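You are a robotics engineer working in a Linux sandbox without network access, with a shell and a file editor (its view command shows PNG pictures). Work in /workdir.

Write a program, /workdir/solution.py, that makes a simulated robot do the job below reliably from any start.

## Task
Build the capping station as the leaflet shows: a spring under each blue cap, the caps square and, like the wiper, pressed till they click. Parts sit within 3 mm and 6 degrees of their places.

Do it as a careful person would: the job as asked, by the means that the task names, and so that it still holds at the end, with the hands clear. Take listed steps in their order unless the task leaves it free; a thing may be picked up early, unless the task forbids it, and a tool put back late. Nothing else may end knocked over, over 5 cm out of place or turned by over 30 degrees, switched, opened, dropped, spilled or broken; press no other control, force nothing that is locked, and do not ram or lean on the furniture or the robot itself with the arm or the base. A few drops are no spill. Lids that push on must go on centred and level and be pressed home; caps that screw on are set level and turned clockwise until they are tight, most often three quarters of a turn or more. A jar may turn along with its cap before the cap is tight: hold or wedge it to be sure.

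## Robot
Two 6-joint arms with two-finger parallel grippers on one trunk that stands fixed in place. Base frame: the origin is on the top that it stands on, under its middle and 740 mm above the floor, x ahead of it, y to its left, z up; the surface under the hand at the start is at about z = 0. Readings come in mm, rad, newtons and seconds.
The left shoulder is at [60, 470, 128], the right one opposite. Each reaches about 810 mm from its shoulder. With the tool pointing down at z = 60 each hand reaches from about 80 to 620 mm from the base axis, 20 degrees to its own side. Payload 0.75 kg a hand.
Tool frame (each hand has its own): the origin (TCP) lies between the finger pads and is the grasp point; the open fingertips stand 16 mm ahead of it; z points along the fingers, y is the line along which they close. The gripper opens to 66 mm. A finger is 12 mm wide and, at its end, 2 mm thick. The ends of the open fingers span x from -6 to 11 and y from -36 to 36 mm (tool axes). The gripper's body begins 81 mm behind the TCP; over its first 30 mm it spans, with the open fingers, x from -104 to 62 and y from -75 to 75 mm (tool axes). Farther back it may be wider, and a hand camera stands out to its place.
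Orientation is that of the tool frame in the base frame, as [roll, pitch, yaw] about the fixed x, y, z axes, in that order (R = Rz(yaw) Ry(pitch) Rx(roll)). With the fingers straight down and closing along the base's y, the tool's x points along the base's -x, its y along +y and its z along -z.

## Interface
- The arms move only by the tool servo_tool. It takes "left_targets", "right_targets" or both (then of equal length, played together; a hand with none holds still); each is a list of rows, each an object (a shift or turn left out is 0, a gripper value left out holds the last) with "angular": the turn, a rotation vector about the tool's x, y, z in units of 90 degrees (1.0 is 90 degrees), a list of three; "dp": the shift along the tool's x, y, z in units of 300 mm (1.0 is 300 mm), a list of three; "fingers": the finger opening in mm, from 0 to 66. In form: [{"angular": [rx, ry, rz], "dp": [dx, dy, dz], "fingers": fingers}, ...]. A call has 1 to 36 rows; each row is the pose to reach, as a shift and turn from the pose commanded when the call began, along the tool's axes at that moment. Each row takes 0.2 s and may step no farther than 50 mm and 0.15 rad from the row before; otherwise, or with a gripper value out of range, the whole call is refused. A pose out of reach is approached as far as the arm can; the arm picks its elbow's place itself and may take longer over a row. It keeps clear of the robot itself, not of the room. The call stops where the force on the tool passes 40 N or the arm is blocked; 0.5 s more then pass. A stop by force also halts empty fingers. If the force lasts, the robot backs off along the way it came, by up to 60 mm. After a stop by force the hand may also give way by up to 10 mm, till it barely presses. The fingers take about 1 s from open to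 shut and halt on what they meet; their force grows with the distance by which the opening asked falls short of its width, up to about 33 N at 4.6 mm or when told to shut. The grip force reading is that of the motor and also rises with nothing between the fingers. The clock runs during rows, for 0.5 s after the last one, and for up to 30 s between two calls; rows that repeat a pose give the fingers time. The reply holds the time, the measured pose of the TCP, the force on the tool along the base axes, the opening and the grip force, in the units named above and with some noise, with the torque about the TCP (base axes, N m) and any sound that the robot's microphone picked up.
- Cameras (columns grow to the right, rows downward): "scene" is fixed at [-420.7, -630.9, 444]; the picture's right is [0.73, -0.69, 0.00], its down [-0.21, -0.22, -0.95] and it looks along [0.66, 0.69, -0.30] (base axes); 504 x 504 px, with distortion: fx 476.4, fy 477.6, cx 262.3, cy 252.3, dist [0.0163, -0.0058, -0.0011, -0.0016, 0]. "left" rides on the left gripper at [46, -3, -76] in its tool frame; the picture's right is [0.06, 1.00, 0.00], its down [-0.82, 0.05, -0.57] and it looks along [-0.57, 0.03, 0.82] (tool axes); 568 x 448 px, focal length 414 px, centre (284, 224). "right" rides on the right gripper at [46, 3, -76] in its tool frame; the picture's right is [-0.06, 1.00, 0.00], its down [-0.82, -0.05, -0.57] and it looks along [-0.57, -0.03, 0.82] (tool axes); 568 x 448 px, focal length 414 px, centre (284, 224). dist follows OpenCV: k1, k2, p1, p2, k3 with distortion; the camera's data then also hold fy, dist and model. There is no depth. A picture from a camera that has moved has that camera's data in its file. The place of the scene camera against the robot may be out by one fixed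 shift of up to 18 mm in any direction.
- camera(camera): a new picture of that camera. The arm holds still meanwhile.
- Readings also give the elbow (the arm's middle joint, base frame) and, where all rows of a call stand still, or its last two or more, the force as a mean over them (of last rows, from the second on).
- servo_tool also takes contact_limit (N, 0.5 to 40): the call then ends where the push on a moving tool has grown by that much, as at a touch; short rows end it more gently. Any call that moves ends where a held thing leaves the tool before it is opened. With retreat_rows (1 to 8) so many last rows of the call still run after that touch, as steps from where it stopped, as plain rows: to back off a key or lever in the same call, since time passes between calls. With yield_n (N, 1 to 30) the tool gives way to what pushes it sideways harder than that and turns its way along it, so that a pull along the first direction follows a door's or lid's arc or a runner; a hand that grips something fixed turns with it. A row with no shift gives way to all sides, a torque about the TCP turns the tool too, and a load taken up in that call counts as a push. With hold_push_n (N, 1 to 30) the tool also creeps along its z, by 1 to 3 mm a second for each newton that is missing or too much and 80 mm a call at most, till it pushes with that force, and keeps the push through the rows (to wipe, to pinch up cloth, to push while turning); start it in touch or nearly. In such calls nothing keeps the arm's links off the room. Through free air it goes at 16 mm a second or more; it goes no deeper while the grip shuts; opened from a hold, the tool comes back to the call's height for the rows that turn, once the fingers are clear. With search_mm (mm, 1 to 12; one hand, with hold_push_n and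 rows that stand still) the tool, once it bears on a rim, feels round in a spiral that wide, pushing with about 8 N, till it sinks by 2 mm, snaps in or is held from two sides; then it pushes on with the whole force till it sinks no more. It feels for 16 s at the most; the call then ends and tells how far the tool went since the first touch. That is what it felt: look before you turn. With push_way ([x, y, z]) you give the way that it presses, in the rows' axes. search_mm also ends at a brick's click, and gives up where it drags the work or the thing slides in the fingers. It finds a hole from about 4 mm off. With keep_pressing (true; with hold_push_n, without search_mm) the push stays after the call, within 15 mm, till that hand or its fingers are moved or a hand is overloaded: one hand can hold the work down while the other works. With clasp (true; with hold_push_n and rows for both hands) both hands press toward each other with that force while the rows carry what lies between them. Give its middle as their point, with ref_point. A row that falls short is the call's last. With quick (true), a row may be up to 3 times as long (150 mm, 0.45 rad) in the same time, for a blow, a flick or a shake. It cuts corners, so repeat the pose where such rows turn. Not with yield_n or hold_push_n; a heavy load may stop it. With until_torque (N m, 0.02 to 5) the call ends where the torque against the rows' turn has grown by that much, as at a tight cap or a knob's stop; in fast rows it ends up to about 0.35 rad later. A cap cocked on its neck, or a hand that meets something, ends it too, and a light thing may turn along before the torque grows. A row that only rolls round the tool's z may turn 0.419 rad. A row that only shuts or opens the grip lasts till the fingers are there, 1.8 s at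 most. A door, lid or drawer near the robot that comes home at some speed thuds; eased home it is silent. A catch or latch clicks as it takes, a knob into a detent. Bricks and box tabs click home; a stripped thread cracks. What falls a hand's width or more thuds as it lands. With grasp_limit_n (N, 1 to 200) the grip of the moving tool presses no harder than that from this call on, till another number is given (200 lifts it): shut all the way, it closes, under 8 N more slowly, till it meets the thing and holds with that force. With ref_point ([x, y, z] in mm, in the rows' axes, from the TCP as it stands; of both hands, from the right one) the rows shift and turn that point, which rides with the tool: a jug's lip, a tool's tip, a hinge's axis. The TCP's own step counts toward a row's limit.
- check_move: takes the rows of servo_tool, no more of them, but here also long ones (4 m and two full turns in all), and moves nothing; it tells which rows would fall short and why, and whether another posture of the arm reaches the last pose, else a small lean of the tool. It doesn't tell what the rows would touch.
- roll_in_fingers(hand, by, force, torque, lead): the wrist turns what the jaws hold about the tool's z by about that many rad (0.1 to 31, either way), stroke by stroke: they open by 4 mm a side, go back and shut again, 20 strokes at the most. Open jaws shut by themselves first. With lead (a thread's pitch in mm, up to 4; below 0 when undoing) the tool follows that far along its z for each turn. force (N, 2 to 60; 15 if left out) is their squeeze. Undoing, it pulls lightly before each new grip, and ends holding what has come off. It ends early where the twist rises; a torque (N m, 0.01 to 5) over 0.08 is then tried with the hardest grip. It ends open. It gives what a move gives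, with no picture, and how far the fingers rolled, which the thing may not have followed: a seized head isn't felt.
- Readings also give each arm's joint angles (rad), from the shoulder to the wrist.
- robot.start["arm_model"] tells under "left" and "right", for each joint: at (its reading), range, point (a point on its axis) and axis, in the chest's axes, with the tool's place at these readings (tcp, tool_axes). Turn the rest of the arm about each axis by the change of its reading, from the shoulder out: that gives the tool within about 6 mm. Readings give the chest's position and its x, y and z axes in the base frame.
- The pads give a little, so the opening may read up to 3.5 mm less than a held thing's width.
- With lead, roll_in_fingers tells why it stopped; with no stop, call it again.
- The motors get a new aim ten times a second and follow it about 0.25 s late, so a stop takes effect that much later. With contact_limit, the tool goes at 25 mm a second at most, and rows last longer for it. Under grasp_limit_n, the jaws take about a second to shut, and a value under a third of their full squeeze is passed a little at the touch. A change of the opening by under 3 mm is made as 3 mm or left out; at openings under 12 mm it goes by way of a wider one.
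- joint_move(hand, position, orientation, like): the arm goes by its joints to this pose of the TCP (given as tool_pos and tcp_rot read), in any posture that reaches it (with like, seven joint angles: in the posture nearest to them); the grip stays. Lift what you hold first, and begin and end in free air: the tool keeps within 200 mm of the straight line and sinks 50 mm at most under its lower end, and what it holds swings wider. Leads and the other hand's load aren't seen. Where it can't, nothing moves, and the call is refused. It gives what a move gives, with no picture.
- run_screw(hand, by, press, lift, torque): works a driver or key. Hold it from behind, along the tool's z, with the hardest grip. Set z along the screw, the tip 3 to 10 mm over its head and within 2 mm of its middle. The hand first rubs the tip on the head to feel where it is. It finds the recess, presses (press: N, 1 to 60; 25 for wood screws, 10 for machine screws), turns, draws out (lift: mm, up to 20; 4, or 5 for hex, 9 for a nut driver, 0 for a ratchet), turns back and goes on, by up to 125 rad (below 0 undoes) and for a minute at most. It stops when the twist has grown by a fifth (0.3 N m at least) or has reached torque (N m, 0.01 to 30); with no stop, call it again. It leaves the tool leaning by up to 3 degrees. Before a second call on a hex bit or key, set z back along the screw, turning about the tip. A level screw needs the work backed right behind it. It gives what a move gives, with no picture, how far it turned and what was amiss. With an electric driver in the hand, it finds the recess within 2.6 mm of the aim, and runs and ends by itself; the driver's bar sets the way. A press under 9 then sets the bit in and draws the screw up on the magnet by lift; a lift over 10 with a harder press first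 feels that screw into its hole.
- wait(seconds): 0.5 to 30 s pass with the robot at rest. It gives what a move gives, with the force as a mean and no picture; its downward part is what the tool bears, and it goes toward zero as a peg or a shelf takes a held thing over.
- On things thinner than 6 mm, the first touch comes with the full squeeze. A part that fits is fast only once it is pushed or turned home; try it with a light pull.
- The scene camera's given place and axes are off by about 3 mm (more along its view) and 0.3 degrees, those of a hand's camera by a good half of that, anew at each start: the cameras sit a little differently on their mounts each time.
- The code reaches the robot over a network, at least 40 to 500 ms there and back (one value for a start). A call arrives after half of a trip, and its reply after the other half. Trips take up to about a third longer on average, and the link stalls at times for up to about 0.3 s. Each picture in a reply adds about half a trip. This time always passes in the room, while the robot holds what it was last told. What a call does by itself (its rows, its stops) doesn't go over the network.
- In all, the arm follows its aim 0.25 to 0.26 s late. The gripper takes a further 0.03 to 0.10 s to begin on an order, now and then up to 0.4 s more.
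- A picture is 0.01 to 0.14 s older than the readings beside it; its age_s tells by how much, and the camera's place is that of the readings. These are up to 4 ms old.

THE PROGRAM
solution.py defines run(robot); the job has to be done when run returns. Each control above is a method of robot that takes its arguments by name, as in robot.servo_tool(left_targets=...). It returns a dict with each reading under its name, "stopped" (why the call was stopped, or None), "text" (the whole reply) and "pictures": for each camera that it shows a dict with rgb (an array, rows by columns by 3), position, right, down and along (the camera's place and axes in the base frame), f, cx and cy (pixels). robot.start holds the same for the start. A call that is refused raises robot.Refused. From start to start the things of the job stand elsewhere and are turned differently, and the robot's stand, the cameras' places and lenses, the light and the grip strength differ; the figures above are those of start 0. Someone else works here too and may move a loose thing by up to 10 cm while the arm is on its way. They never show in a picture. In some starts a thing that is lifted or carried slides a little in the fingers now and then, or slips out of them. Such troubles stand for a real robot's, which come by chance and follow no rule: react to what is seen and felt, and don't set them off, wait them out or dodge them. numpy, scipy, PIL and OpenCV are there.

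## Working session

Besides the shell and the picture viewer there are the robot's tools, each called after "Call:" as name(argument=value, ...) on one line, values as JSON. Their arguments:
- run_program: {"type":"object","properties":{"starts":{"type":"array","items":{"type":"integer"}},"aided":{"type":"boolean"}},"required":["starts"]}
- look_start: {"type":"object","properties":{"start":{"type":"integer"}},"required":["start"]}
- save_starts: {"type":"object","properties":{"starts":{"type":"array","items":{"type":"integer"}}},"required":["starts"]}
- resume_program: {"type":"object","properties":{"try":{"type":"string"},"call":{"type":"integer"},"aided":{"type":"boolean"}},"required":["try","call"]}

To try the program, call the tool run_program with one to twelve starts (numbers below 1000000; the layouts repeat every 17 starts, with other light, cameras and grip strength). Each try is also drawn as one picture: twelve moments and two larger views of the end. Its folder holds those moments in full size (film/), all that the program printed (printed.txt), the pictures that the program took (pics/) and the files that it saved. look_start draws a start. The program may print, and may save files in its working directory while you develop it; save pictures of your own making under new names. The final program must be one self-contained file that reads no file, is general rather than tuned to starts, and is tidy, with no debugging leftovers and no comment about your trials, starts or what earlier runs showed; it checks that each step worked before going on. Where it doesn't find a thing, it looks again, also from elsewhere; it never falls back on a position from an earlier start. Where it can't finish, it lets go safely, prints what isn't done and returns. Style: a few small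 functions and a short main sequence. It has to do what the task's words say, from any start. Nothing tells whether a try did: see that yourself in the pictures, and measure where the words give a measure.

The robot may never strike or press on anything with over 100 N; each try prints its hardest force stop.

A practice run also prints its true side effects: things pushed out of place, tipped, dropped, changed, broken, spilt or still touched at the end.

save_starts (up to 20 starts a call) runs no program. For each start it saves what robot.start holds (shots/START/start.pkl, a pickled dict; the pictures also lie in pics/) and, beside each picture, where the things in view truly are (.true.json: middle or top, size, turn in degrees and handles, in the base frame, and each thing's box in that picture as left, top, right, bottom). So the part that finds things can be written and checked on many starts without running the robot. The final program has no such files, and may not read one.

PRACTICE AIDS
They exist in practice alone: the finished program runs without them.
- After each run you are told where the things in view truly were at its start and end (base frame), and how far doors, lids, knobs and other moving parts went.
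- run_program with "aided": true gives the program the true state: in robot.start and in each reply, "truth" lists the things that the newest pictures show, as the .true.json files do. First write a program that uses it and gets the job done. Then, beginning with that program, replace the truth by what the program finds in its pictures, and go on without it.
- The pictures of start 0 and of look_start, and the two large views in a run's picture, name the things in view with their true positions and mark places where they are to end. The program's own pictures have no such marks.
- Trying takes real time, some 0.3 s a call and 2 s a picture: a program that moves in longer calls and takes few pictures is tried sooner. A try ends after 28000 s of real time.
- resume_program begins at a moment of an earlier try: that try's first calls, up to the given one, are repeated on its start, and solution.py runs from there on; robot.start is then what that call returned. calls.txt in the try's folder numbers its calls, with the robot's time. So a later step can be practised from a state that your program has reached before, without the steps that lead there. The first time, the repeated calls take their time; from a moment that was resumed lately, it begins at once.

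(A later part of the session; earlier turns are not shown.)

```bash
cd /workdir; cat src/a_geom.py src/b_shapes.py src/c_parts.py
```

```text
"""Builds the capping station with two arms, guided by their hand cameras. Units: mm, rad, N."""
import collections
import contextlib
import functools
import itertools

import cv2
import numpy as np
from scipy.optimize import least_squares
from scipy.spatial.transform import Rotation


class Trouble(Exception):
    """A step did not work out, but may at another try."""


class Stuck(Exception):
    """The job cannot go on."""


# ---------------------------------------------------------------- poses (4 x 4 matrices)

def pose(shift=(0, 0, 0), turn=(0, 0, 0)):
    """The pose with this origin and this rotation vector."""
    m = np.eye(4)
    m[:3, :3] = cv2.Rodrigues(np.array(turn, float))[0]
    m[:3, 3] = shift
    return m


def shift(x=0.0, y=0.0, z=0.0):
    return pose((x, y, z))


def about_y(angle):
    return pose(turn=(0, angle, 0))


def about_z(angle):
    return pose(turn=(0, 0, angle))


def inv(m):
    out = np.eye(4)
    out[:3, :3] = m[:3, :3].T
    out[:3, 3] = -m[:3, 3] @ m[:3, :3]
    return out


def apply(m, points):
    return np.asarray(points) @ m[:3, :3].T + m[:3, 3]


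def twist(m):
    """Shift and rotation vector of a pose, as six numbers."""
    return np.r_[m[:3, 3], Rotation.from_matrix(m[:3, :3]).as_rotvec()]


def untwist(v):
    return pose(v[:3], v[3:])


def yaw_of(m):
    return np.arctan2(m[1, 0], m[0, 0])


norm = np.linalg.norm
deg = np.radians
DOWN = about_y(np.pi)


# ---------------------------------------------------------------- shapes

def prism(outline, low, high, edges="", solid=True, radius=None):
    """An upright prism. Edges that show in pictures: t top, b bottom, s sides, c coils (in a side view)."""
    return dict(outline=np.array(outline, float), low=low, high=high, edges=edges, solid=solid, radius=radius)


def box(size, low, high, at=(0, 0), edges="tbs", solid=True):
    return prism(np.array([(1, 1), (-1, 1), (-1, -1), (1, -1)]) * size / 2 + at, low, high, edges, solid)


def rod(radius, low, high, at=(0, 0), edges="tbs", solid=True):
    angles = np.arange(16) * np.pi / 8
    return prism(1.013 * radius * np.c_[np.cos(angles), np.sin(angles)] + at, low, high, edges, solid, radius)


def teeth(count, root, tip, high):
    angles = (np.arange(count)[:, None] + (-0.36, -0.13, 0.13, 0.36)).ravel() * 2 * np.pi / count
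    radii = np.tile((root, tip, tip, root), count)
    return prism(np.c_[radii * np.cos(angles), radii * np.sin(angles)], 0, high, "t", False)


def frame(size, wall, low, high, at=(0, 0), outer="tbs", inner="tb"):
    """Four walls round an opening."""
    (sx, sy), (x, y) = size, at
    prisms = [box(size, low, high, at, outer, False),
              box((sx - 2 * wall, sy - 2 * wall), low, high, at, inner, False)]
    for side in (1, -1):
        prisms.append(box((wall, sy), low, high, (x + side * (sx - wall) / 2, y), ""))
        prisms.append(box((sx, wall), low, high, (x, y + side * (sy - wall) / 2), ""))
    return prisms


def along(a, b, step):
    count = max(1, int(norm(np.subtract(b, a)) / step + 0.4))
    return a + np.outer((np.arange(count) + 0.5) / count, np.subtract(b, a))


class Shape:
    """A thing made of upright prisms: edges to find in pictures, and solids that hide and obstruct."""

    def __init__(self, prisms, step=2.0):
        self.prisms, self.step = prisms, step
        self.lines, self.solids, self.balls, corners = [], [], [], []
        for p in prisms:
            bottom, top = (np.c_[p["outline"], np.full(len(p["outline"]), p[k])] for k in ("low", "high"))
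            corners += [bottom, top]
            for key, ring in (("b", bottom), ("t", top)):
                if key in p["edges"]:
                    self.lines += zip(ring, np.roll(ring, -1, 0))
            if "s" in p["edges"] and not p["radius"]:
                self.lines += zip(bottom, top)
            if p["solid"]:
                out = np.cross(np.roll(top, -1, 0) - top, (0, 0, 1))
                out /= norm(out, axis=1, keepdims=True)
                self.solids.append(np.vstack([np.c_[out, -(out * top).sum(1)],
                                              (0, 0, 1, -p["high"]), (0, 0, -1, p["low"])]))
                middle = (bottom + top).mean(0) / 2
                self.balls.append((middle, norm(top - middle, axis=1).max()))
        self.corners = np.vstack(corners)
        self.middle = (self.corners.min(0) + self.corners.max(0)) / 2
        self.size = np.ptp(self.corners, axis=0)
        self.points, self.ways = self.sample(self.lines)

    def sample(self, lines):
        rows = [np.r_[p, (b - a) / norm(b - a)] for a, b in lines for p in along(a, b, self.step)]
        return np.hsplit(np.reshape(rows, (-1, 6)), 2)

    def edges(self, eye):
        """Points on the edges, and on the outlines of round prisms as seen from the eye."""
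        lines = []
        for p in self.prisms:
            middle = p["outline"].mean(0)
            dx, dy = eye[:2] - middle
            if "c" in p["edges"] and abs(eye[2] - p["high"] / 2) < 0.7 * np.hypot(dx, dy):
                for z in np.linspace(p["low"], p["high"], 6)[1:-1]:
                    ring = np.c_[p["outline"], np.full(len(p["outline"]), z)]
                    lines += zip(ring, np.roll(ring, -1, 0))
            if p["radius"] and "s" in p["edges"] and np.hypot(dx, dy) > 1.5 * p["radius"]:
                for side in (1, -1):
                    angle = np.arctan2(dy, dx) + side * np.arccos(p["radius"] / np.hypot(dx, dy))
                    foot = middle + p["radius"] * np.array([np.cos(angle), np.sin(angle)])
                    lines.append((np.r_[foot, p["low"]], np.r_[foot, p["high"]]))
        points, ways = self.sample(lines)
        return np.vstack([self.points, points]), np.vstack([self.ways, ways])

    def hides(self, points, eye, margin):
        """Whether the solids, grown by the margin, stand between each point and the eye."""
        hidden, rays = np.zeros(len(points), bool), (points - eye) / norm(points - eye, axis=1, keepdims=True)
        for planes, (middle, radius) in zip(self.solids, self.balls):
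            near = (rays @ (middle - eye)) ** 2 > norm(middle - eye) ** 2 - (radius + 2 * abs(margin)) ** 2
            if near.any():
                rate = (eye - points[near]) @ planes[:, :3].T
                cross = (margin - points[near] @ planes[:, :3].T - planes[:, 3]) / np.where(abs(rate) < 1e-9, 1e-9, rate)
                hidden[near] |= np.where(rate < 0, cross, 0).max(1) < np.where(rate > -1e-9, cross, 1).min(1)
        return hidden

    def distance(self, points):
        return np.min([(points @ s[:, :3].T + s[:, 3]).max(1) for s in self.solids], axis=0)


class Thing:
    """A shape at a place in the room."""

    def __init__(self, shape, place):
        self.shape, self.pose = shape, place

    @property
    def middle(self):
        return apply(self.pose, self.shape.middle)

    def hides(self, points, eye, margin):
        into = inv(self.pose)
        return self.shape.hides(apply(into, points), apply(into, eye), margin)

    def distance(self, points):
        """How far the points are from it; a lower bound for those that are far away."""
        local = apply(inv(self.pose), np.reshape(points, (-1, 3)))
        gaps = (abs(local - self.shape.middle) - self.shape.size / 2).max(1)
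        near = gaps < 40
        if near.any():
            gaps[near] = self.shape.distance(local[near])
        return gaps


# ---------------------------------------------------------------- the station and its parts
# The plate's frame: x away from the label, y toward the tray, z up from the table.

PLATE = Shape([
    box((127.5, 255.4), 0, 5.3, edges="t"), box((98.5, 223.4), 5.3, 10),
    box((10.2, 80.3), 5.3, 5.6, (-56.8, 55), "t"),                                          # label
    *frame((63, 47), 3.1, 10, 28.5, (8, 82)), *frame((47, 19), 3.2, 10, 18.8, (8, 38)),    # tray, slot
    *[rod(7, 10, 18.3, (12, y)) for y in (9, -97)], *[rod(3, 18.3, 36.2, (12, y)) for y in (9, -97)],
    rod(3, 10, 28.1, (-28, -44)), rod(11, 10, 16, (-30, -74.5), ""),                        # gear pin, idler
    rod(12.3, 17.6, 33.4, (-35, -90.6)), box((7.2, 7.2), 10, 32, (-35, -106.8), "s"),       # motor
    *[rod(3.4, 5.3, 7.4, (x, y), "t") for x in (55.2, -55.2) for y in (120, -120)],         # screws
    *[box((7.5, 1.5), 10, 13.1, (45.8, y), "t") for y in range(-92, 49, 20)]], 3.0)        # ribs

PEGS = (36, 12, -12, -36)
LEAFLET_WIDTH, LEAFLET_SECTION = 420, [(0, 0), (194, 0), (141, 265)]

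# Colours, as the least and the greatest redness, blueness and lightness. Steel is told by its glints instead.
ORANGE, RED = ((0.28, -9, -0.85), (9, -0.42, 9)), ((0.5, -0.42, -9), (9, 9, 9))
TEAL, BLUE = ((-9, -9, -9), (-0.4, 0.15, 9)), ((-9, 0.28, -9), (-0.1, 9, 9))
WHITE, STEEL = ((-0.08, -0.14, 0.12), (0.1, 0.04, 9)), None
POSTURES = np.eye(4), about_y(np.pi / 2), pose(turn=(np.pi / 2, 0, 0)), about_y(np.pi)  # upright, on a side, upturned


class Kind:
    """A sort of part. Its own frame lies under its middle, and along the plate's once it is seated."""

    def __init__(self, name, colour, shape, widths, height=0, depth=0,
                 postures=4, round_=False, clicks=False, squeeze=200):
        self.name, self.colour, self.shape, self.postures = name, colour, shape, POSTURES[:postures]
        self.round, self.clicks, self.squeeze = round_, clicks, squeeze
        self.widths = widths    # the width between the fingers, for each of its axes that they may close along
        self.height = height    # where the fingers hold it
        self.depth = depth      # how far it slides down onto its seat
        self.turns = [about_z(a) for a in np.arange(0, 2 * np.pi, np.pi / (12 if round_ else 1))]

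    def upright(self, rise):
        """Whether it stands about right when its z axis rises so much. Some parts are alike at both ends."""
        return (rise if len(self.postures) == 4 else abs(rise)) > 0.5


GEAR = Kind("gear", ORANGE, Shape([teeth(20, 16.1, 18.1, 7), rod(17.5, 0, 7, edges=""), rod(7.5, 7, 22),
                                   rod(3.15, 0, 22, edges="t", solid=False)]), dict(y=15), 15.5, 19, round_=True)
PAD = Kind("pad", WHITE, Shape([box((55.9, 39.9), 0, 32.4)]), dict(x=56, y=40), 26.5, 18.5, postures=3, squeeze=6)
FUNNEL = Kind("funnel", TEAL, Shape([box((63.2, 47.3), 0, 18.2), *frame((44, 28), 3.17, 18.2, 29.1, inner="t")]),
              dict(y=47), 10, 14.5)
WIPER = Kind("wiper", RED, Shape([box((39.7, 11.8), -0.3, 20.6),
                                  *[box((33.8, 2.6), 20.6, 31, (0, y), "b") for y in (3, -3)],
                                  *[box((33.8, 0.1), 31, 32.2, (0, y), "t", False) for y in (3, -3)]], 1.5),
             dict(x=40, y=12), 17, 9, clicks=True)
SLED = Kind("sled", WHITE, Shape([box((40, 124), 0.4, 11.6), *[rod(3.35, 0, 11.6, (0, y), "t", False) for y in (53, -53)],
                                  *[rod(3.45, 11.6, 32.9, (0, y), "bs") for y in PEGS],
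                                  *[rod(2.2, 32.9, 33.9, (0, y), "t") for y in PEGS]]), dict(x=40), 8, 18.5)
SPRING = Kind("spring", STEEL, Shape([rod(5.55, 1.2, 14.8, edges="tbsc"), rod(4.45, 1.2, 14.8, edges="t", solid=False),
                                      rod(6, 0, 15.4, edges="", solid=False)], 1.2),
              dict(y=12, z=15), 9.5, 22, postures=2, round_=True)
CAP = Kind("cap", BLUE, Shape([box((27.6, 17.6), 0, 12), *frame((24.5, 14.5), 2.17, 12, 16.7, inner="b")], 1.5),
           dict(x=28, y=18), 8, 7, clicks=True)
STRIP = Kind("peg strip", ORANGE, Shape([box((36, 180), 0, 10),
                                         *[rod(3, 10, 15.5, (0, y), "ts") for y in (67.5, 22.5, -22.5, -67.5)]], 3.0),
             {}, postures=1)
KINDS = GEAR, STRIP, PAD, FUNNEL, WIPER, SLED, CAP, SPRING
COLOURS = ORANGE, WHITE, TEAL, RED, BLUE, STEEL

# The leaflet's steps: each part, and its seat on the plate.
STEPS = [(GEAR, shift(-28, -44, 10)), (PAD, shift(8, 82, 10)), (FUNNEL, shift(8, 82, 29.7)), (WIPER, shift(8, 38, 10)),
         (SLED, shift(12, -44, 18.7)), *[(SPRING, shift(12, y - 44, 30.5)) for y in PEGS],
         *[(CAP, shift(12, y - 44, 45.7)) for y in PEGS]]


class Part(Thing):
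    def __init__(self, kind, place):
        super().__init__(kind.shape, place)
        self.kind, self.grip = kind, None  # the grip is its pose in the frame of the tool that holds it

    def outline(self):
        """Points on it in the tool frame."""
        return apply(self.grip, np.vstack([self.shape.points[::5], self.shape.corners[::3]]))

    def squeezed(self, opening):
        """Its shape between the fingers: the foam pad gives way to them."""
        if self.kind is not PAD:
            return self.shape
        size = np.where(abs(self.grip[1, :3]) > 0.7, opening, self.shape.size)
        return Shape([box(size[:2], 0, size[2])])


def rested(shape, place, floor=0.0):
    """The nearest pose in which the shape rests flat on a level floor."""
    axis = abs(place[2, :3]).argmax()
    up, middle = place[:3, axis] * np.sign(place[2, axis]), shape.middle
    pivot = np.cross(up, (0, 0, 1))
    level = pose(turn=pivot * np.arcsin(norm(pivot)) / (norm(pivot) + 1e-9)) @ place
    level = pose(apply(place, middle) - apply(level, middle)) @ level
    return shift(z=floor - apply(level, shape.corners)[:, 2].min()) @ level


def joined(station, part):
    """The station with this upright part built in."""
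    place = inv(station.pose) @ part.pose
    prisms = [dict(p, outline=p["outline"] @ place[:2, :2].T + place[:2, 3],
                   low=p["low"] + place[2, 3], high=p["high"] + place[2, 3]) for p in part.shape.prisms]
    return Thing(Shape(station.shape.prisms + prisms, 2.5), station.pose)
```

```bash
cd /workdir; cat src/d_vision.py src/e_arm0.py src/e_arm1.py src/f_calib.py
```

```text
# ---------------------------------------------------------------- fitting shapes to pictures

FOCUS, CENTRE, PICTURE = 414.1, np.array([283.5, 223.5]), np.array([568, 448])
BORDER = 60
TABLE_COLOUR = np.array([0.175, -0.25])  # log(red / green) and log(blue / green) under white light
# A finger's outline in the tool frame, less half the opening: outer edge, tip, inner edge.
FINGER = np.array([(23.8, 29.5, -55.5), (8.41, 0.55, 17.28), (-1.67, 0.24, 16.52), (-34.3, 8.5, -82.7)])


def project(points):
    return points[..., :2] / np.maximum(points[..., 2:], 1.0) * FOCUS + CENTRE


def finger_outlines(opening):
    return [(FINGER + (0, opening / 2, 0)) * (1, side, 1) for side in (1, -1)]


def derived(method):
    """A property that is kept for the last few views only, to save memory."""
    return property(functools.lru_cache(4)(method))


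class View:
    """A picture from a hand's camera, with the joint readings at which it was taken."""

    def __init__(self, arm, rgb):
        self.arm, self.rgb, self.joints, self.opening = arm, rgb, arm.joints, arm.opening
        fingers = np.zeros(rgb.shape[:2], np.uint8)
        for outline in finger_outlines(self.opening):
            cv2.fillPoly(fingers, [project(apply(inv(arm.mount), outline)).round().astype(np.int32)], 1)
        self.free = cv2.dilate(fingers, np.ones((9, 9))) == 0

    @property
    def tool(self):
        return self.arm.tool(self.joints)

    @property
    def camera(self):
        return self.tool @ self.arm.mount

    @derived
    def image(self):
        return cv2.GaussianBlur(np.sqrt(self.rgb.astype(np.float32) + 8), (0, 0), 0.7)

    @derived
    def strengths(self):
        """The strength of edges at each pixel, for eight directions of their normal, with a wide border."""
        gx, gy = (cv2.Sobel(self.image, -1, *axis, scale=1 / 8) for axis in ((1, 0), (0, 1)))
        slopes = np.array([norm(gx * np.cos(a) + gy * np.sin(a), axis=2) for a in np.arange(8) * np.pi / 8], np.float32)
        strengths = slopes / (slopes + 0.6) * slopes / (slopes.max(0) + 1e-6)
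        maps = [np.where(self.free, cv2.dilate(s, np.ones((2, 2))), 0.25) for s in strengths]
        return np.pad(maps, ((0, 0), (BORDER, BORDER), (BORDER, BORDER)), constant_values=0.25).astype(np.float16)

    @property
    def logs(self):
        return np.log(cv2.GaussianBlur(self.rgb.astype(np.float32), (0, 0), 1.0) + 6).transpose(2, 0, 1)

    def table_tint(self):
        r, g, b = self.logs
        tan = self.free & (r - b > 0.28) & (r - b < 0.8) & (r > g) & (g > 3.5)
        return np.c_[(r - g)[tan], (b - g)[tan]][::50]

    @derived
    def colours(self):
        """Redness and blueness (0 for grey), lightness (0 for the table's), and where the table shows."""
        r, g, b = self.logs
        red, blue = r - g - self.arm.tint[0], b - g - self.arm.tint[1]
        table = self.free & (np.hypot(red - TABLE_COLOUR[0], blue - TABLE_COLOUR[1]) < 0.13)
        return red, blue, g - (np.percentile(g[table], 70) if table.sum() > 500 else 4.8), table

    def pixels(self, points):
        return project(apply(inv(self.camera), points))

    def shows(self, pixels):
        inside = ((pixels > 4) & (pixels < PICTURE - 5)).all(1)
        column, row = np.where(inside[:, None], pixels, 0).round().astype(int).T
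        return inside & self.free[row, column]

    def ground(self, pixels, height=0.0):
        """Where the rays of these pixels meet a level plane."""
        camera, pixels = self.camera, np.reshape(pixels, (-1, 2))
        rays = np.c_[(pixels - CENTRE) / FOCUS, np.ones(len(pixels))] @ camera[:3, :3].T
        return camera[:3, 3] + rays * (height - camera[2, 3]) / np.minimum(rays[:, 2:], -0.05)


def visible_edges(view, shape, place, others):
    """The shape's edge points that show in the view, their pixels and the edges' normals there."""
    camera = view.camera
    seen = inv(camera) @ place
    eye = inv(seen)[:3, 3]
    points, ways = shape.edges(eye)
    local = apply(seen, points)
    pixels = project(local)
    run = project(apply(seen, points + 0.1 * ways)) - pixels
    length = norm(run, axis=1)
    keep = (local[:, 2] > 20) & view.shows(pixels) & (length * local[:, 2] > 0.025 * FOCUS)
    keep[keep] = ~shape.hides(points[keep], eye, -0.25)
    for other in others:
        keep[keep] = ~other.hides(apply(place, points[keep]), camera[:3, 3], 0.7)
    return points[keep], pixels[keep], run[keep, ::-1] * (1, -1) / length[keep, None]


def edge_peaks(image, pixels, normals, reach):
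    """Offsets and strengths (0 to 1) of the picture's edges along each normal."""
    offsets = np.arange(-reach - 1, reach + 1.01, 0.5)
    profile = 0
    for aside in (-1.5, 0, 1.5):
        grid = (pixels + aside * normals[:, ::-1] * (1, -1))[:, None] + offsets[:, None] * normals[:, None]
        profile = profile + cv2.remap(image, grid.astype(np.float32), None, cv2.INTER_LINEAR,
                                      borderMode=cv2.BORDER_REPLICATE).reshape(len(pixels), len(offsets), -1)
    slope = norm(profile[:, 4:] - profile[:, :-4], axis=2) / 6
    before, here, after = slope[:, :-2], slope[:, 1:-1], slope[:, 2:]
    peak = (here >= before) & (here > after) & (here > 0.15)
    finer = 0.25 * (before - after) / np.minimum(before - 2 * here + after, -1e-6)
    return offsets[3:-3] + finer.clip(-0.5, 0.5), np.where(peak, here / (here + 0.6), 0)


def edge_terms(seen, points, pixels, normals, offsets, strengths, blur):
    """For each edge point: its slope against the pose, its miss in pixels, and its weight."""
    local = apply(seen, points)
    misses = offsets - ((project(local) - pixels) * normals).sum(1, keepdims=True)
    weights = strengths * np.exp(-0.5 * (misses / blur) ** 2)
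    best = np.arange(len(points)), weights.argmax(1)
    pull = np.c_[normals, -(normals * local[:, :2]).sum(1) / local[:, 2]] * FOCUS / local[:, 2:] @ seen[:3, :3]
    return np.c_[pull, np.cross(points, pull)], misses[best], weights[best]


def fit(shape, guess, views, spread, reaches=(12, 6, 3), others=()):
    """Moves a shape onto its edges in the views. Gives its pose and the share of edges that match.

    The spread tells how far the guess may be off: six numbers, as a twist in the shape's frame.
    """
    place, prior = guess, np.diag(1 / np.square(spread))
    for reach in reaches:
        found = []
        for view in views:
            points, pixels, normals = visible_edges(view, shape, place, others)
            if len(points) >= 8:
                found.append((inv(view.camera), points, pixels, normals,
                              *edge_peaks(view.image, pixels, normals, reach)))
        if not found:
            return place, 0.0
        for blur in np.geomspace(reach / 2, max(reach / 6, 0.7), 5):
            terms = [edge_terms(into @ place, *rest, blur) for into, *rest in found]
            slopes, misses, weights = (np.concatenate(t) for t in zip(*terms))
            weighted = slopes.T * weights / (1 + blur ** 2)
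            step = np.linalg.solve(weighted @ slopes + prior, weighted @ misses - prior @ twist(inv(guess) @ place))
            place = place @ untwist(step)
    return place, np.mean((abs(misses) < 1) & (weights > 0))


def search(shape, guesses, view, reach, others=(), count=3):
    """Slides each guess over the table by up to so many pixels. Gives those that meet the most edges."""
    results = []
    for guess in guesses:
        points, pixels, normals = visible_edges(view, shape, guess, others)
        if len(points) < 15:
            continue
        total = np.zeros((2 * reach + 1, 2 * reach + 1), np.float32)
        bins = np.round(np.arctan2(normals[:, 1], normals[:, 0]) * 8 / np.pi).astype(int) % 8
        for k, (column, row) in zip(bins, np.ceil(pixels).astype(int) + BORDER - reach):
            total += view.strengths[k, row:row + len(total), column:column + len(total)]
        row, column = np.unravel_index(total.argmax(), total.shape)
        middle = apply(guess, points.mean(0))
        moved = view.ground(view.pixels(middle) + (column - reach, row - reach), middle[2])[0]
        results.append(((total.max() - 0.25 * len(points)) / len(points) ** 0.75, pose(moved - middle) @ guess))
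    return [place for _, place in sorted(results, key=lambda r: -r[0])[:count]]


def locate(shape, guesses, views, reach, spread, others=()):
    """The best fit that a search in any of the views leads to, and its share of matching edges."""
    fits = [fit(shape, guess, views, spread, (5, 3), others)
            for view in views for guess in search(shape, guesses, view, reach, others)]
    return max(fits, key=lambda f: f[1], default=(guesses[0], 0.0))


def blobs(mask, smallest, joined=5):
    """The outlines of the mask's patches, largest first."""
    mask = cv2.morphologyEx(mask.astype(np.uint8), cv2.MORPH_OPEN, np.ones((2, 2)))
    mask = cv2.morphologyEx(mask, cv2.MORPH_CLOSE, cv2.getStructuringElement(cv2.MORPH_ELLIPSE, (joined, joined)))
    outlines = cv2.findContours(mask, cv2.RETR_EXTERNAL, cv2.CHAIN_APPROX_NONE)[0]
    return [o[:, 0] for o in sorted(outlines, key=cv2.contourArea, reverse=True) if cv2.contourArea(o) >= smallest]


def footprint(points):
    """Pose (x along the short side), width and length of the least rectangle round the points."""
    middle, (a, b), angle = cv2.minAreaRect(points[:, :2].astype(np.float32))
    return pose((*middle, 0), (0, 0, deg(angle + 90 * (a > b)))), min(a, b), max(a, b)


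# ---------------------------------------------------------------- the arms

UPPER_ARM, ELBOW_SET, FOREARM, HAND = 300.0, 59.5, 300.0, 199.8
JOINT_LOW = np.array([-3.0, -1.7, 0.42, -2.0, 0.2, -2.97])
JOINT_HIGH = np.array([3.0, 1.15, 3.0, 2.0, 2.14, 2.97])


def reading(reply, hand):
    return pose(reply[hand + "_tool_pos"], Rotation.from_euler("xyz", reply[hand + "_tcp_rot"]).as_rotvec())


class Kinematics:
    """An arm's geometry, with the errors of its base, its joint readings and its camera's mount."""

    def __init__(self, start, hand):
        self.hand, self.side = hand, 1 if hand == "left" else -1
        self.shoulder = np.array([60.0, 470.0 * self.side, 128.0])
        self.base, self.offsets = np.eye(4), np.zeros(6)
        camera = start["pictures"][hand]
        axes = Rotation.from_matrix(np.transpose([camera[k] for k in ("right", "down", "along")]))
        self.given_mount = self.mount = inv(reading(start, hand)) @ pose(camera["position"], axes.as_rotvec())

    def elbow(self, q):
        return pose(self.shoulder, (0, 0, q[0])) @ about_y(q[1]) @ pose((ELBOW_SET, 0, UPPER_ARM), (0, q[2], 0))

    def forward(self, q):
        return self.elbow(q) @ pose((0, 0, FOREARM), (0, 0, q[3])) @ about_y(q[4]) @ pose((0, 0, HAND), (0, 0, q[5]))

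    def backward(self, tool):
        wrist = tool[:3, 3] - HAND * tool[:3, 2] - self.shoulder
        swing, out, far = np.arctan2(wrist[1], wrist[0]), np.hypot(*wrist[:2]), norm(wrist)
        link = np.hypot(UPPER_ARM, ELBOW_SET)
        upper = np.arctan2(out, wrist[2]) - np.arccos(min(1, (link ** 2 + far ** 2 - FOREARM ** 2) / (2 * link * far)))
        fore = np.arctan2(out - link * np.sin(upper), wrist[2] - link * np.cos(upper))
        lift = upper - np.arctan2(ELBOW_SET, UPPER_ARM)
        r = about_y(-fore) @ about_z(-swing) @ tool
        return np.array([swing, lift, fore - lift, np.arctan2(r[1, 2], r[0, 2]),
                         np.arccos(r[2, 2].clip(-1, 1)), np.arctan2(r[2, 1], -r[2, 0])])

    def tool(self, joints):
        return self.base @ self.forward(joints + self.offsets)

    def solve(self, tool):
        return self.backward(inv(self.base) @ tool) - self.offsets


SAG = np.array([0, -18, -11.5, 0, 2.5, 0]) / 1000  # by how much each joint's aim has to lead to bear the arm's weight
SLACK = np.array([4.5, 12.5, 8, 3, 3, 5]) / 1000   # how far each joint trails its aim, by friction
STIFFNESS = 260e3                                  # of the shoulder and the elbow, N mm / rad
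TO_MM = np.array([1, 1, 1, 100, 100, 100])         # weighs a twist's turn against its shift


class Arm(Kinematics):
    """An arm in motion. Its joints come to rest near their goal if they are given the right aim."""

    def __init__(self, robot, hand):
        super().__init__(robot.start, hand)
        self.robot, self.held, self.clicked, self.tint, self.sag = robot, None, False, np.zeros(2), SAG
        self.read(robot.start)
        self.aim = self.goal = self.joints
        self.adrift = True  # whether the aim may differ from the pose that the robot holds as commanded

    def read(self, reply):
        self.joints = self.backward(reading(reply, self.hand))
        self.opening, self.push = reply[self.hand + "_opening"], reply[self.hand + "_wrist_force"][2]
        self.posture = reply[self.hand + "_joint angles"]
        self.clicked |= "snap" in str(reply.get("heard"))

    def anchor(self):
        """Makes the aim the commanded pose again, after a move that was cut short."""
        if self.adrift:
            tool = self.forward(self.aim)
            with contextlib.suppress(self.robot.Refused):
                self.read(self.robot.joint_move(hand=self.hand, position=list(tool[:3, 3]), like=self.posture,
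                                                orientation=list(Rotation.from_matrix(tool[:3, :3]).as_euler("xyz"))))
                self.adrift = False

    @property
    def now(self):
        return self.tool(self.joints)

    def look(self):
        return View(self, self.robot.camera(camera=self.hand)["pictures"][self.hand]["rgb"])

    def send(self, aims, fingers=None, **options):
        """Gives the joints these aims, one a row."""
        for first in range(0, len(aims), 36):
            batch, base = aims[first:first + 36], inv(self.forward(self.aim))
            steps = [twist(base @ self.forward(aim)) for aim in batch]
            rows = [dict(dp=list(s[:3] / 300), angular=list(s[3:] / (np.pi / 2))) for s in steps]
            if fingers is not None:
                rows[0]["fingers"] = float(fingers)
            try:
                reply = self.robot.servo_tool(**{self.hand + "_targets": rows}, **options)
            except self.robot.Refused as refusal:
                raise Trouble(f"a move was refused: {refusal}") from refusal
            self.read(reply)
            if reply["stopped"] or "out of reach" in reply["text"]:
                there = inv(self.forward(self.joints))
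                nearest = min([self.aim, *batch], key=lambda aim: norm(twist(there @ self.forward(aim)) * TO_MM))
                self.aim = self.joints if "now the measured" in reply["text"] else nearest
                self.goal, self.adrift = self.joints, True
                raise Trouble((reply["stopped"] or "a pose was out of reach").split(";")[0])
            self.aim = batch[-1]

    def aim_for(self, joints, way=0):
        """The aim that takes the joints to these positions if they get there turning this way (1 or -1)."""
        return joints + self.sag + way * SLACK

    def rows(self, start, end, pace):
        """Joint positions from start to end, at most about pace mm apart and gentle at both ends."""
        a, b = self.forward(start), self.forward(end)
        turn = abs(end - start)[[0, 3, 5]].sum() + abs((end - start)[[1, 2, 4]].sum())
        count = int(1.6 * max(norm(a[:3, 3] - b[:3, 3]) * (1 + 0.1 * abs(end[0] - start[0])) / pace, turn / 0.13)) + 2
        return [start + (end - start) * (1 - np.cos(np.pi * i / count)) / 2 for i in range(1, count + 1)]

    def follow(self, path, fingers=None, pace=40):
        """Goes through free air along these joint positions."""
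        self.anchor()
        way = np.clip((path[-1] - ([self.joints] + path)[-2]) / 0.002, -1, 1)
        stops = [self.aim, *map(self.aim_for, path[:-1]), self.aim_for(path[-1], way)]
        self.send([row for a, b in zip(stops, stops[1:]) for row in self.rows(a, b, pace)], fingers)
        self.goal = path[-1]
        self.anchor()

    def glide(self, tool, pace, **options):
        """Goes on along a straight line, slowing down. Joints that have to turn round take up their slack first."""
        start, goal = self.tool(self.goal), self.solve(tool)
        move, way = twist(inv(start) @ tool), np.clip((goal - self.goal) / 0.003, -1, 1)
        shares = np.sin(np.linspace(0, np.pi / 2, int(max(norm(move[:3]) / pace, norm(move[3:]) / 0.02)) + 3))
        aims = [self.aim_for(self.solve(start @ untwist(move * share)), way) for share in shares]
        self.send(self.rows(self.aim, aims[0], 4 * pace)[1:] + aims[1:], **options)
        self.goal = goal

    def settle(self, tool, onward, point, tolerance):
        """Brings a point of the tool to rest exactly, with the slack taken up for going on to a second pose."""
        self.goal = self.solve(tool)
        way = np.where(self.solve(onward) - self.goal < -0.002, -1, 1)
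        for attempt in range(5):
            aim, back = self.aim_for(self.goal, way), self.aim_for(self.goal, -way) - way * (0.4 * SLACK + 0.003)
            self.send(self.rows(self.aim, back, 10) + list(np.linspace(back, aim, 5)))
            miss = apply(self.now, point) - apply(tool, point)
            print("    settle", miss, (self.joints - self.goal) * 1000, (self.sag - SAG) * 1000)
            if norm(miss * (1, 1, 0.3)) < tolerance * (1 + 0.15 * attempt):
                return
            self.sag = (self.sag + 0.4 * (self.goal - self.joints)).clip(SAG - 0.008, SAG + 0.008)

    def stir(self, radius):
        """Circles the fingertips about their place with the wrist, widening out and closing in again."""
        self.send([self.aim + radius / HAND * np.sin(angle / 6) * np.array([0, 0, 0, np.cos(angle), np.sin(angle), 0])
                   for angle in np.linspace(0, 6 * np.pi, 25)[1:]])

    def press(self, point, force):
        """Bears straight down on what a point of the tool rests on."""
        spot = self.joints + self.offsets
        levers = np.array([apply(self.forward(spot) - self.forward(spot + 1e-4 * axis), point)[2] / 1e-4
                           for axis in np.eye(6)])
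        aim = self.aim_for(self.joints, np.clip(levers / 200, -1, 1)) + levers * force / STIFFNESS
        self.send(list(np.linspace(self.aim, aim, 5)[1:]))

    def relax(self):
        """Stops pushing on anything."""
        self.send(self.rows(self.aim, self.aim_for(self.joints), 5))
        self.goal = self.joints

    def rise(self, height):
        self.glide(shift(z=height) @ self.tool(self.goal), 3.5)

    def fingers(self, opening, squeeze=200):
        self.send([self.aim], opening, grasp_limit_n=squeeze)


# ---------------------------------------------------------------- calibration on the plate

def fit_mount(arm, views):
    """Finds how the camera sits on its mount from where the fingers appear."""
    fingers = Shape([box((1, 1), 0, 1, edges="", solid=False)])
    fingers.points, fingers.ways = fingers.sample(
        [line for f in finger_outlines(arm.opening)
         for line in ((0.5 * (f[0] + f[1]), f[1]), (f[1], f[2]), (f[2], 0.5 * (f[2] + f[3])))])
    shifts = []
    for view in views:
        free, view.free = view.free, np.ones_like(view.free)
        found, _ = fit(fingers, view.tool, [view], (1.5, 1.2, 1.8, 0.003, 0.003, 0.003), (24, 12, 6, 3))
        shifts.append(twist(inv(found) @ view.tool))
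        view.free = free
    arm.given_mount = arm.mount = untwist(np.median(shifts, axis=0)) @ arm.mount


def find_plate(view):
    """The plate's pose and the share of its edges that match, from a view that may be degrees off."""
    red, blue, light, _ = view.colours
    best = None, 0.0
    for outline in blobs(view.free & (blue - red > -0.12) & (light > -1.7) & (light < 0.5), 9000)[:2]:
        place, width, length = footprint(view.ground(outline, 5))
        if not (100 < width < 190 and 170 < length < 340):
            continue
        for turn, dx, dy in itertools.product((0, np.pi), (-7, 7), {-9, 9, (length - 255) / 2, (255 - length) / 2}):
            found = fit(PLATE, place @ pose((dx, dy, 0), (0, 0, turn)), [view], (12, 12, 15, 0.07, 0.07, 0.07), (24, 12, 6, 3))
            best = max(best, found, key=lambda f: f[1])
            if best[1] > 0.72:
                return best
    return best


class Calibration:
    """Finds the plate's pose and the arms' errors that explain all sightings of the plate."""

    SPREAD = np.array([(0.02, 0.01, 0.008, 0.06, 0.03, 0.05),     # joint offsets
                       (0.5, 0.7, 0.7, 0.003, 0.003, 0.003),      # camera mount
                       (5.0, 3.0, 1.5, 0.003, 0.005, 0.002)])     # base
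    NOISE = np.array([0.4, 0.4, 0.4, 0.003, 0.003, 0.003])

    def __init__(self, arms):
        self.arms, self.sightings, self.values, self.plate = arms, [], None, None

    def add(self, view, plate):
        if self.values is None:
            self.values = np.r_[plate[0, 3], plate[1, 3], 100 * yaw_of(plate), np.zeros(2 * self.SPREAD.size)]
        self.sightings.append((view.arm, view.joints, inv(plate) @ view.camera))

    def misses(self, values):
        self.plate = pose((values[0], values[1], 0), (0, 0, values[2] / 100))
        for arm, (offsets, mount, base) in zip(self.arms, values[3:].reshape(2, 3, 6) * self.SPREAD):
            arm.offsets, arm.mount = offsets, arm.given_mount @ untwist(mount)
            arm.base = pose(arm.shoulder) @ untwist(base) @ pose(-arm.shoulder)
        return np.concatenate([values[3:]] + [twist(camera @ inv(arm.tool(joints) @ arm.mount) @ self.plate) / self.NOISE
                                              for arm, joints, camera in self.sightings])

    def solve(self):
        self.values = least_squares(self.misses, self.values, loss="soft_l1", f_scale=2, max_nfev=25, ftol=1e-4).x
        self.misses(self.values)
```

```bash
cd /workdir; cat src/g_room.py src/h_detect.py src/i_station0.py
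```

```text
# ---------------------------------------------------------------- keeping clear of things

# Sections of a finger: z, least and greatest x, and inner and outer y beyond half the opening.
FINGER_SECTIONS = [(17.3, -2, 8.5, 0, 1.5), (11, -4, 10, 0.3, 3.5), (5, -6, 11, 0.5, 5.5), (-2, -8, 13, 1, 8),
                   (-10, -11, 15, 2, 12), (-20, -17, 17.5, 3, 17), (-35, -27, 27, 3, 26), (-53, -22, 22, 3, 28)]
# Rail, camera, bracket and wrist, as boxes in the tool frame.
HAND_BOXES = [((-36, 26), (-76, 76), (-104, -71)), ((40, 63), (-12, 12), (-94, -70)),
              ((-117, -40), (-24, 24), (-136, -94)), ((-40, 30), (-35, 35), (-225, -104))]
GUARD = Shape([rod(100, -128, 55), rod(82, 55, 105)])  # round each shoulder: the robot lets no hand in here
READY = np.array([0, -0.17, 1.67, 0, 1.64, 0])  # a raised posture, good for swinging round
# Ways to leave a place: straight up by so much, and then such a share of the way to the raised posture.
EXITS = [(0, 0), (30, 0), (70, 0), (0, 0.15), (30, 0.3), (0, 0.5), (30, 0.6), (0, 1)]


@functools.cache
def hand_points(opening):
    """Points on the hand in the tool frame; the fourth column is the distance that each has to keep."""
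    points = [(x, side * (y + opening / 2), z, 0.07 * (17.3 - z))
              for z, x0, x1, *ys in FINGER_SECTIONS for x in np.linspace(x0, x1, 3) for y in ys for side in (1, -1)]
    for spans in HAND_BOXES:
        points += itertools.product(*[np.linspace(a, b, 2 + (b - a) // 40) for a, b in spans], [8])
    return np.array(points)


class Room:
    """What is known of the table and of the things on it."""

    def __init__(self, arms):
        self.plate, self.sides, self.parts = None, None, []
        self.fixtures = [Thing(Shape([rod(50, 0, 50), rod(38, 50, 130)]), np.eye(4)),
                         Thing(Shape([rod(22, 0, 900)]), pose((0, 0, 90), (0, -0.2, 0)))]
        self.fixtures += [Thing(Shape([rod(110, 0, 22), rod(62, 22, 130)]), shift(*arm.shoulder[:2])) for arm in arms]

    def enclose(self, sides, leaflet):
        """Adds the leaflet, the wall behind it and the wall at the table's left side."""
        self.sides = sides
        self.fixtures += [leaflet, Thing(Shape([box((100, 3000), 0, 900)]), shift(leaflet.middle[0] + 150)),
                          Thing(Shape([box((3000, 100), 0, 900)]), shift(0, sides[1] + 45))]

    def near(self, spot, distance, but=None):
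        return [thing for thing in self.things(but) if thing.distance(spot)[0] < distance]

    def things(self, but=None):
        return [t for t in [self.plate, *self.fixtures, *self.parts] if t and t is not but]

    def clearance(self, arm, joints, opening, load=None, but=None, floor=0):
        """The least distance of the arm, and of a load given as points in the tool frame, from everything."""
        points = hand_points(round(opening))
        if load is not None:
            points = np.vstack([points, np.c_[load, np.zeros(len(load))]])
        forearm = apply(arm.elbow(joints + arm.offsets), [(0, 0, 0), (0, 0, 100), (0, 0, 200)])
        spots, keep = np.vstack([apply(arm.tool(joints), points[:, :3]), forearm]), np.r_[points[:, 3], 50, 35, 35]
        gaps = np.min([spots[:, 2] - floor] + [thing.distance(spots) for thing in self.things(but)], axis=0)
        guarded = Thing(GUARD, pose(arm.shoulder)).distance(apply(arm.forward(joints), points[:, :3]))
        return min((gaps - keep).min(), (guarded - points[:, 3]).min())

    def route(self, arm, goal, opening):
        """A way through free air to the goal: up, across and down, as low as is safe above any loose part."""
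        part = arm.held and arm.held.part
        measure = functools.partial(self.clearance, arm, opening=max(opening, arm.opening),
                                    load=part and part.outline(), but=part, floor=25)

        def free(a, b, need):
            return all(measure(q) > need for q in np.linspace(a, b, 3 + int(20 * abs(a - b).max())))

        def exits(q):
            for rise, share in EXITS:
                top = arm.solve(shift(z=rise) @ arm.tool(q))
                high = top + share * (READY - top) * (0, 1, 1, 1, 1, 0)
                if not rise or reachable(top):
                    yield [q] + [top] * (rise > 0) + [high] * (share > 0)

        tight = min(15, measure(arm.joints) - 3, measure(goal) - 3)
        ups, downs = ([way for way in exits(q) if all(free(a, b, tight) for a, b in zip(way, way[1:]))]
                      for q in (arm.joints, goal))
        for need in (15, tight):
            for i, k in sorted(itertools.product(range(len(ups)), range(len(downs))), key=sum):
                if free(ups[i][-1], downs[k][-1], need):
                    return ups[i][1:] + downs[k][::-1]
        raise Trouble(f"no free way for the {arm.hand} arm")


def reachable(joints):
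    return bool((joints > JOINT_LOW).all() and (joints < JOINT_HIGH).all())


def gaze(point, heading, tilt, distance):
    """The tool pose at which the point shows clear of the fingers, so far from the camera."""
    return pose(point, (0, 0, heading)) @ about_y(tilt) @ DOWN @ shift(0.33 * distance - 46, 0, 76 - 0.94 * distance)


# ---------------------------------------------------------------- finding things in pictures

GRID = np.mgrid[:PICTURE[1]:2, :PICTURE[0]:2][::-1].transpose(1, 2, 0)
Hint = collections.namedtuple("Hint", "colour spot size")


def coloured(view, colour):
    return view.free & (cv2.inRange(np.dstack(view.colours[:3]), *colour) > 0)


def find_sides(views):
    """The least and the greatest y of the table."""
    tops = [cv2.erode(view.colours[3].astype(np.uint8), np.ones((9, 9)))[::2, ::2] > 0 for view in views]
    return np.percentile(np.vstack([view.ground(GRID[top]) for view, top in zip(views, tops)])[:, 1], (0.1, 99.9))


def find_leaflet(views, plate):
    """The leaflet's stand, from the white sheet's lower edge: the one edge that all views put in the same place."""
    points = np.vstack([np.zeros((0, 3))] + [view.ground(outline[view.shows(outline + 6) & view.shows(outline - 6)])
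                                            for view in views for outline in blobs(coloured(view, WHITE), 5000, 9)])
    points = points[(points[:, 0] > plate[0, 3] + 90) & (points[:, 0] < 800)]
    votes = [(np.convolve(np.histogram(apply(about_z(-yaw), points)[:, 0], 1000, (0, 1000))[0], np.ones(5), "same"), yaw)
             for yaw in deg(np.arange(-25, 25, 0.5))]
    counts, yaw = max(votes, key=lambda vote: vote[0].max())
    if counts.max() < 150:
        raise Trouble("the leaflet was not found")
    edge = apply(inv(about_z(yaw) @ shift(counts.argmax())), points)
    seen = np.histogram(edge[abs(edge[:, 0]) < 3, 1], 300, (-600, 600))[0] > 0
    cover = np.convolve(seen, np.ones(LEAFLET_WIDTH // 4), "same")
    middles = 4 * np.nonzero(cover >= cover.max() - 1)[0] - 598
    half = (LEAFLET_WIDTH + np.ptp(middles)) / 2
    return Thing(Shape([prism(LEAFLET_SECTION, -half, half)]),
                 about_z(yaw) @ pose((counts.argmax() - 2, middles.mean(), 0), (np.pi / 2, 0, 0)))


def unexplained(view, room, rim):
    """Where the view shows the table, the plate's bare faces but for so much of its rim, or something unknown."""
    points, eye = view.ground(GRID), view.camera[:3, 3]
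    details = Shape([*room.plate.shape.prisms[2:], box((57, 41), 10, 11, (8, 82)),
                     *frame((127.5, 255.4), rim, 0, 5.3), *frame((98.5, 223.4), 0.1, 5.3, 10)], 99)
    free = (points[:, 0] > -30) & (points[:, 1] > room.sides[0] + 8) & (norm(points - eye, axis=1) < 600)
    for thing, margin in [(Thing(details, room.plate.pose), 1.5), *[(t, 3.5) for t in room.fixtures + room.parts]]:
        free[free] = ~thing.hides(points[free], eye, margin)
    free = view.free & np.kron(free.reshape(GRID.shape[:2]), np.ones((2, 2), np.uint8))
    return cv2.erode(free, np.ones((3, 3)), borderValue=0) > 0


def hints(view, room, colours):
    """Where the view shows something of these colours that is not yet known."""
    scale, found = FOCUS / (1.1 * view.camera[2, 3]), []
    unknown = functools.cache(functools.partial(unexplained, view, room))
    for colour in colours:
        if colour is STEEL:
            light = np.log(cv2.GaussianBlur(view.rgb.mean(2, dtype=np.float32), (0, 0), 0.5) + 12)
            glints = cv2.morphologyEx(light, cv2.MORPH_TOPHAT, cv2.getStructuringElement(cv2.MORPH_ELLIPSE, (5, 5)))
            glints = cv2.GaussianBlur((glints - 0.08).clip(0, 0.25) * unknown(0.1), (0, 0), 3.3 * scale)
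            rows, columns = np.nonzero((glints > 0.027) & (glints == cv2.dilate(glints, np.ones((int(20 * scale),) * 2))))
            found += [Hint(colour, spot, 15) for spot in view.ground(np.c_[columns, rows], 10)]
        else:
            least = (300 if colour is WHITE else 50) * scale ** 2
            patches = [footprint(view.ground(outline, 10))
                       for outline in blobs(coloured(view, colour) & unknown(14.5), least, 2 * int(2.5 * scale) + 1)]
            found += [Hint(colour, place[:3, 3] + (0, 0, 10), length) for place, _, length in patches if length < 230]
    return found


def floors(station, spot):
    """The heights of the table and of the station's wide faces near the spot."""
    x, y, _ = apply(inv(station.pose), spot)
    return {0} | {p["high"] for p in station.shape.prisms if np.ptp(p["outline"], axis=0).min() > 30
                  and cv2.pointPolygonTest(p["outline"].astype(np.float32), (x, y), True) > -15}


def identify(hint, views, room):
    """The part that best explains what the views show at a hint from the last one, and its share of matching edges."""
    best, pixel, others = (-np.inf, None, 0.0), views[-1].pixels(hint.spot), room.near(hint.spot, 40 + hint.size / 2)
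    for kind, floor in itertools.product([k for k in KINDS if k.colour is hint.colour], floors(room.plate, hint.spot)):
        for posture in kind.postures:
            lying = rested(kind.shape, posture, floor)
            x, y, z = apply(lying, kind.shape.middle)
            spot, up = views[-1].ground(pixel, z)[0] * (1, 1, 0), abs(posture[2, :3])
            guesses = [pose(spot, (0, 0, yaw)) @ shift(-x, -y) @ lying
                       for yaw in np.arange(0, np.pi * (2 - up[2]), 4 / norm(kind.shape.size))]
            place, match = locate(kind.shape, guesses, views, 22, np.r_[4 - 3 * up, 0.01 + 0.15 * up], others)
            edges = sum(len(visible_edges(view, kind.shape, place, others)[0]) for view in views) * kind.shape.step
            score = (match - 0.3) * edges ** 0.25
            print("    is it", kind.name, floor, up, round(match, 2), round(score, 2))
            if score > best[0]:
                best = score, Part(kind, rested(kind.shape, place, floor)), match
    return best[1:]


# ---------------------------------------------------------------- looking round

# Survey poses: swing toward the middle (degrees), distance from the shoulder, height, tilt (degrees).
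SURVEY = [(0, 250, 265, 27), (15, 330, 225, 5), (30, 250, 265, 27), (45, 420, 225, 5),
          (72, 420, 225, 5), (90, 250, 265, 27), (60, 250, 265, 27)]
# Looks at the plate: how far along it toward the arm, heading from the arm's own, tilt (both in degrees), distance.
PLATE_LOOKS = [(40, 0, 0, 190), (-40, 0, -20, 170), (0, 80, 0, 170), (0, 155, 10, 200),
               (50, 40, 25, 170), (0, -80, 0, 170), (0, -155, 10, 200), (-40, -30, -10, 230)]
# Looks round a spot (heading, tilt, distance), and close looks at it in the order of their preference (tilt, heading).
NEAR_LOOKS = [(0, 0, 260), (90, 0, 240), (-90, 0, 240), (0, 30, 300), (160, 0, 240)]
CLOSE_LOOKS = list(itertools.product((0, 20, -20, 35), (0, 90, -90, 170, 45, -45, 135, -135)))


class Cell:
    """The two arms, and what they know of the room."""

    def __init__(self, robot):
        self.arms = [Arm(robot, "left"), Arm(robot, "right")]
        self.room, self.calibration = Room(self.arms), Calibration(self.arms)
        self.lost_at = None

    def move(self, arm, goal, opening=None):
        """Takes the arm to these joint positions, once the other arm is out of the way."""
        for other in self.arms:
            if other is not arm and other.side * other.now[1, 3] < 400:
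                other.follow(self.room.route(other, READY, other.opening))
        arm.follow(self.room.route(arm, goal, arm.opening if opening is None else opening), opening,
                   20 if arm.held else 40)

    def sweep(self, arm, extra_swing=0):
        """Pictures of the arm's half of the table from high above."""
        for swing, out, height, tilt in SURVEY:
            tool = (pose(arm.shoulder * (1, 1, 0), (0, 0, -arm.side * deg(swing + extra_swing)))
                    @ pose((out, 0, height), (0, deg(tilt), 0)) @ DOWN)
            self.move(arm, arm.solve(tool), 66)
            yield arm.look()

    def sight_plate(self, views):
        """Adds the views that show enough of the plate to the calibration."""
        for view in views:
            guess, _ = locate(PLATE, [self.calibration.plate], [view], 30, (4, 4, 4, 0.02, 0.02, 0.02))
            found, match = fit(PLATE, guess, [view], (9, 9, 9, 0.05, 0.05, 0.05), (6, 3))
            if match > 0.6 and len(visible_edges(view, PLATE, found, ())[0]) > 250:
                self.calibration.add(view, found)
                self.calibration.solve()
        self.room.plate = Thing(PLATE, self.calibration.plate)

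    def first_look(self, arm):
        """Sweeps the table till the plate is seen, and calibrates the arm roughly on it."""
        for extra_swing in (0, 14, -8):
            views = list(self.sweep(arm, extra_swing))
            arm.tint = np.median(np.vstack([view.table_tint() for view in views]), axis=0) - TABLE_COLOUR
            fit_mount(arm, views)
            sightings = [(view, *find_plate(view)) for view in views]
            for view, place, match in sightings:
                if match > 0.6:
                    self.calibration.add(view, place)
            if any(match > 0.6 for _, _, match in sightings):
                self.calibration.solve()
                self.sight_plate([view for view, _, match in sightings if match <= 0.6])
                return views
        raise Stuck("the base plate was not found")

    def looks(self, arm, poses):
        """Pictures of spots, each from a heading beside the arm's own, a tilt (both in degrees) and a distance."""
        for spot, heading, tilt, distance in poses:
            dx, dy, _ = spot - arm.shoulder
            goal = arm.solve(gaze(spot, np.arctan2(dy, dx) + deg(heading), deg(tilt), distance))
            if reachable(goal) and self.room.clearance(arm, goal, 66) > 20:
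                try:
                    self.move(arm, goal, 66)
                except Trouble:
                    continue
                yield arm.look()

    def plate_looks(self, arm):
        return self.looks(arm, [(apply(self.room.plate.pose, (0, y * arm.side, 10)), *rest) for y, *rest in PLATE_LOOKS])

    def survey(self):
        """Maps the room, calibrates both arms on the plate, and gives all the views taken."""
        views = [view for arm in self.arms for view in self.first_look(arm)]
        self.room.enclose(find_sides(views), find_leaflet(views, self.room.plate.pose))
        for arm in self.arms:
            for view in self.plate_looks(arm):
                self.sight_plate([view])
                views.append(view)
        self.lost_at = self.room.plate.middle
        return views

    def nearest_first(self, spot):
        return sorted(self.arms, key=lambda arm: norm(spot - arm.shoulder))

    def views_round(self, spot):
        """Pictures of the surroundings of a spot, and then of everything."""
        arms = self.nearest_first(spot)
        yield from self.looks(arms[0], [(spot * (1, 1, 0), *rest) for rest in NEAR_LOOKS])
        for extra_swing, arm in itertools.product((0, 12), arms):
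            yield from self.plate_looks(arm)
            yield from self.sweep(arm, extra_swing)

    def close_views(self, spot, size):
        """Up to four close pictures of a thing of this size, from different sides."""
        poses = [(spot, heading, tilt, 135 + 0.7 * size) for tilt, heading in CLOSE_LOOKS]
        return itertools.islice((view for arm in self.nearest_first(spot) for view in self.looks(arm, poses)), 4)

    def inspect(self, hint):
        """Looks closely at a hint, and notes the part that is there, if any."""
        views, blanks, spot = [], 0, hint.spot
        for view in self.close_views(spot, hint.size):
            near = [h for h in hints(view, self.room, [hint.colour]) if norm(h.spot - spot) < 25 + h.size / 2]
            blanks += not near
            if blanks > len(views) + 1:
                break
            views += [view] * bool(near)
            if near and len(views) > 1:
                part, match = identify(min(near, key=lambda h: norm(h.spot - spot)), views, self.room)
                print("    inspected", part.kind.name, round(match, 2), part.middle, part.pose[2, :3], len(views))
                if match > 0.66 - 0.04 * len(views):
                    self.room.parts.append(part)
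                    return
        print("    nothing at", spot)

    def look_for(self, kind, count, views):
        """Follows up the hints in the views till so many loose parts of the kind are known. Tells whether they are."""
        def enough():
            return sum(part.kind is kind for part in self.room.parts) >= count

        views, examined = iter(views), []
        while not enough() and (view := next(views, None)):
            for hint in hints(view, self.room, [kind.colour]):
                if not enough() and all(norm(hint.spot - spot) > 12 for spot in examined):
                    examined.append(hint.spot)
                    self.inspect(hint)
        return enough()

    def forget(self, part):
        """Notes that a part is no longer where it was thought to be."""
        self.room.parts.remove(part)
        self.lost_at = part.middle
```

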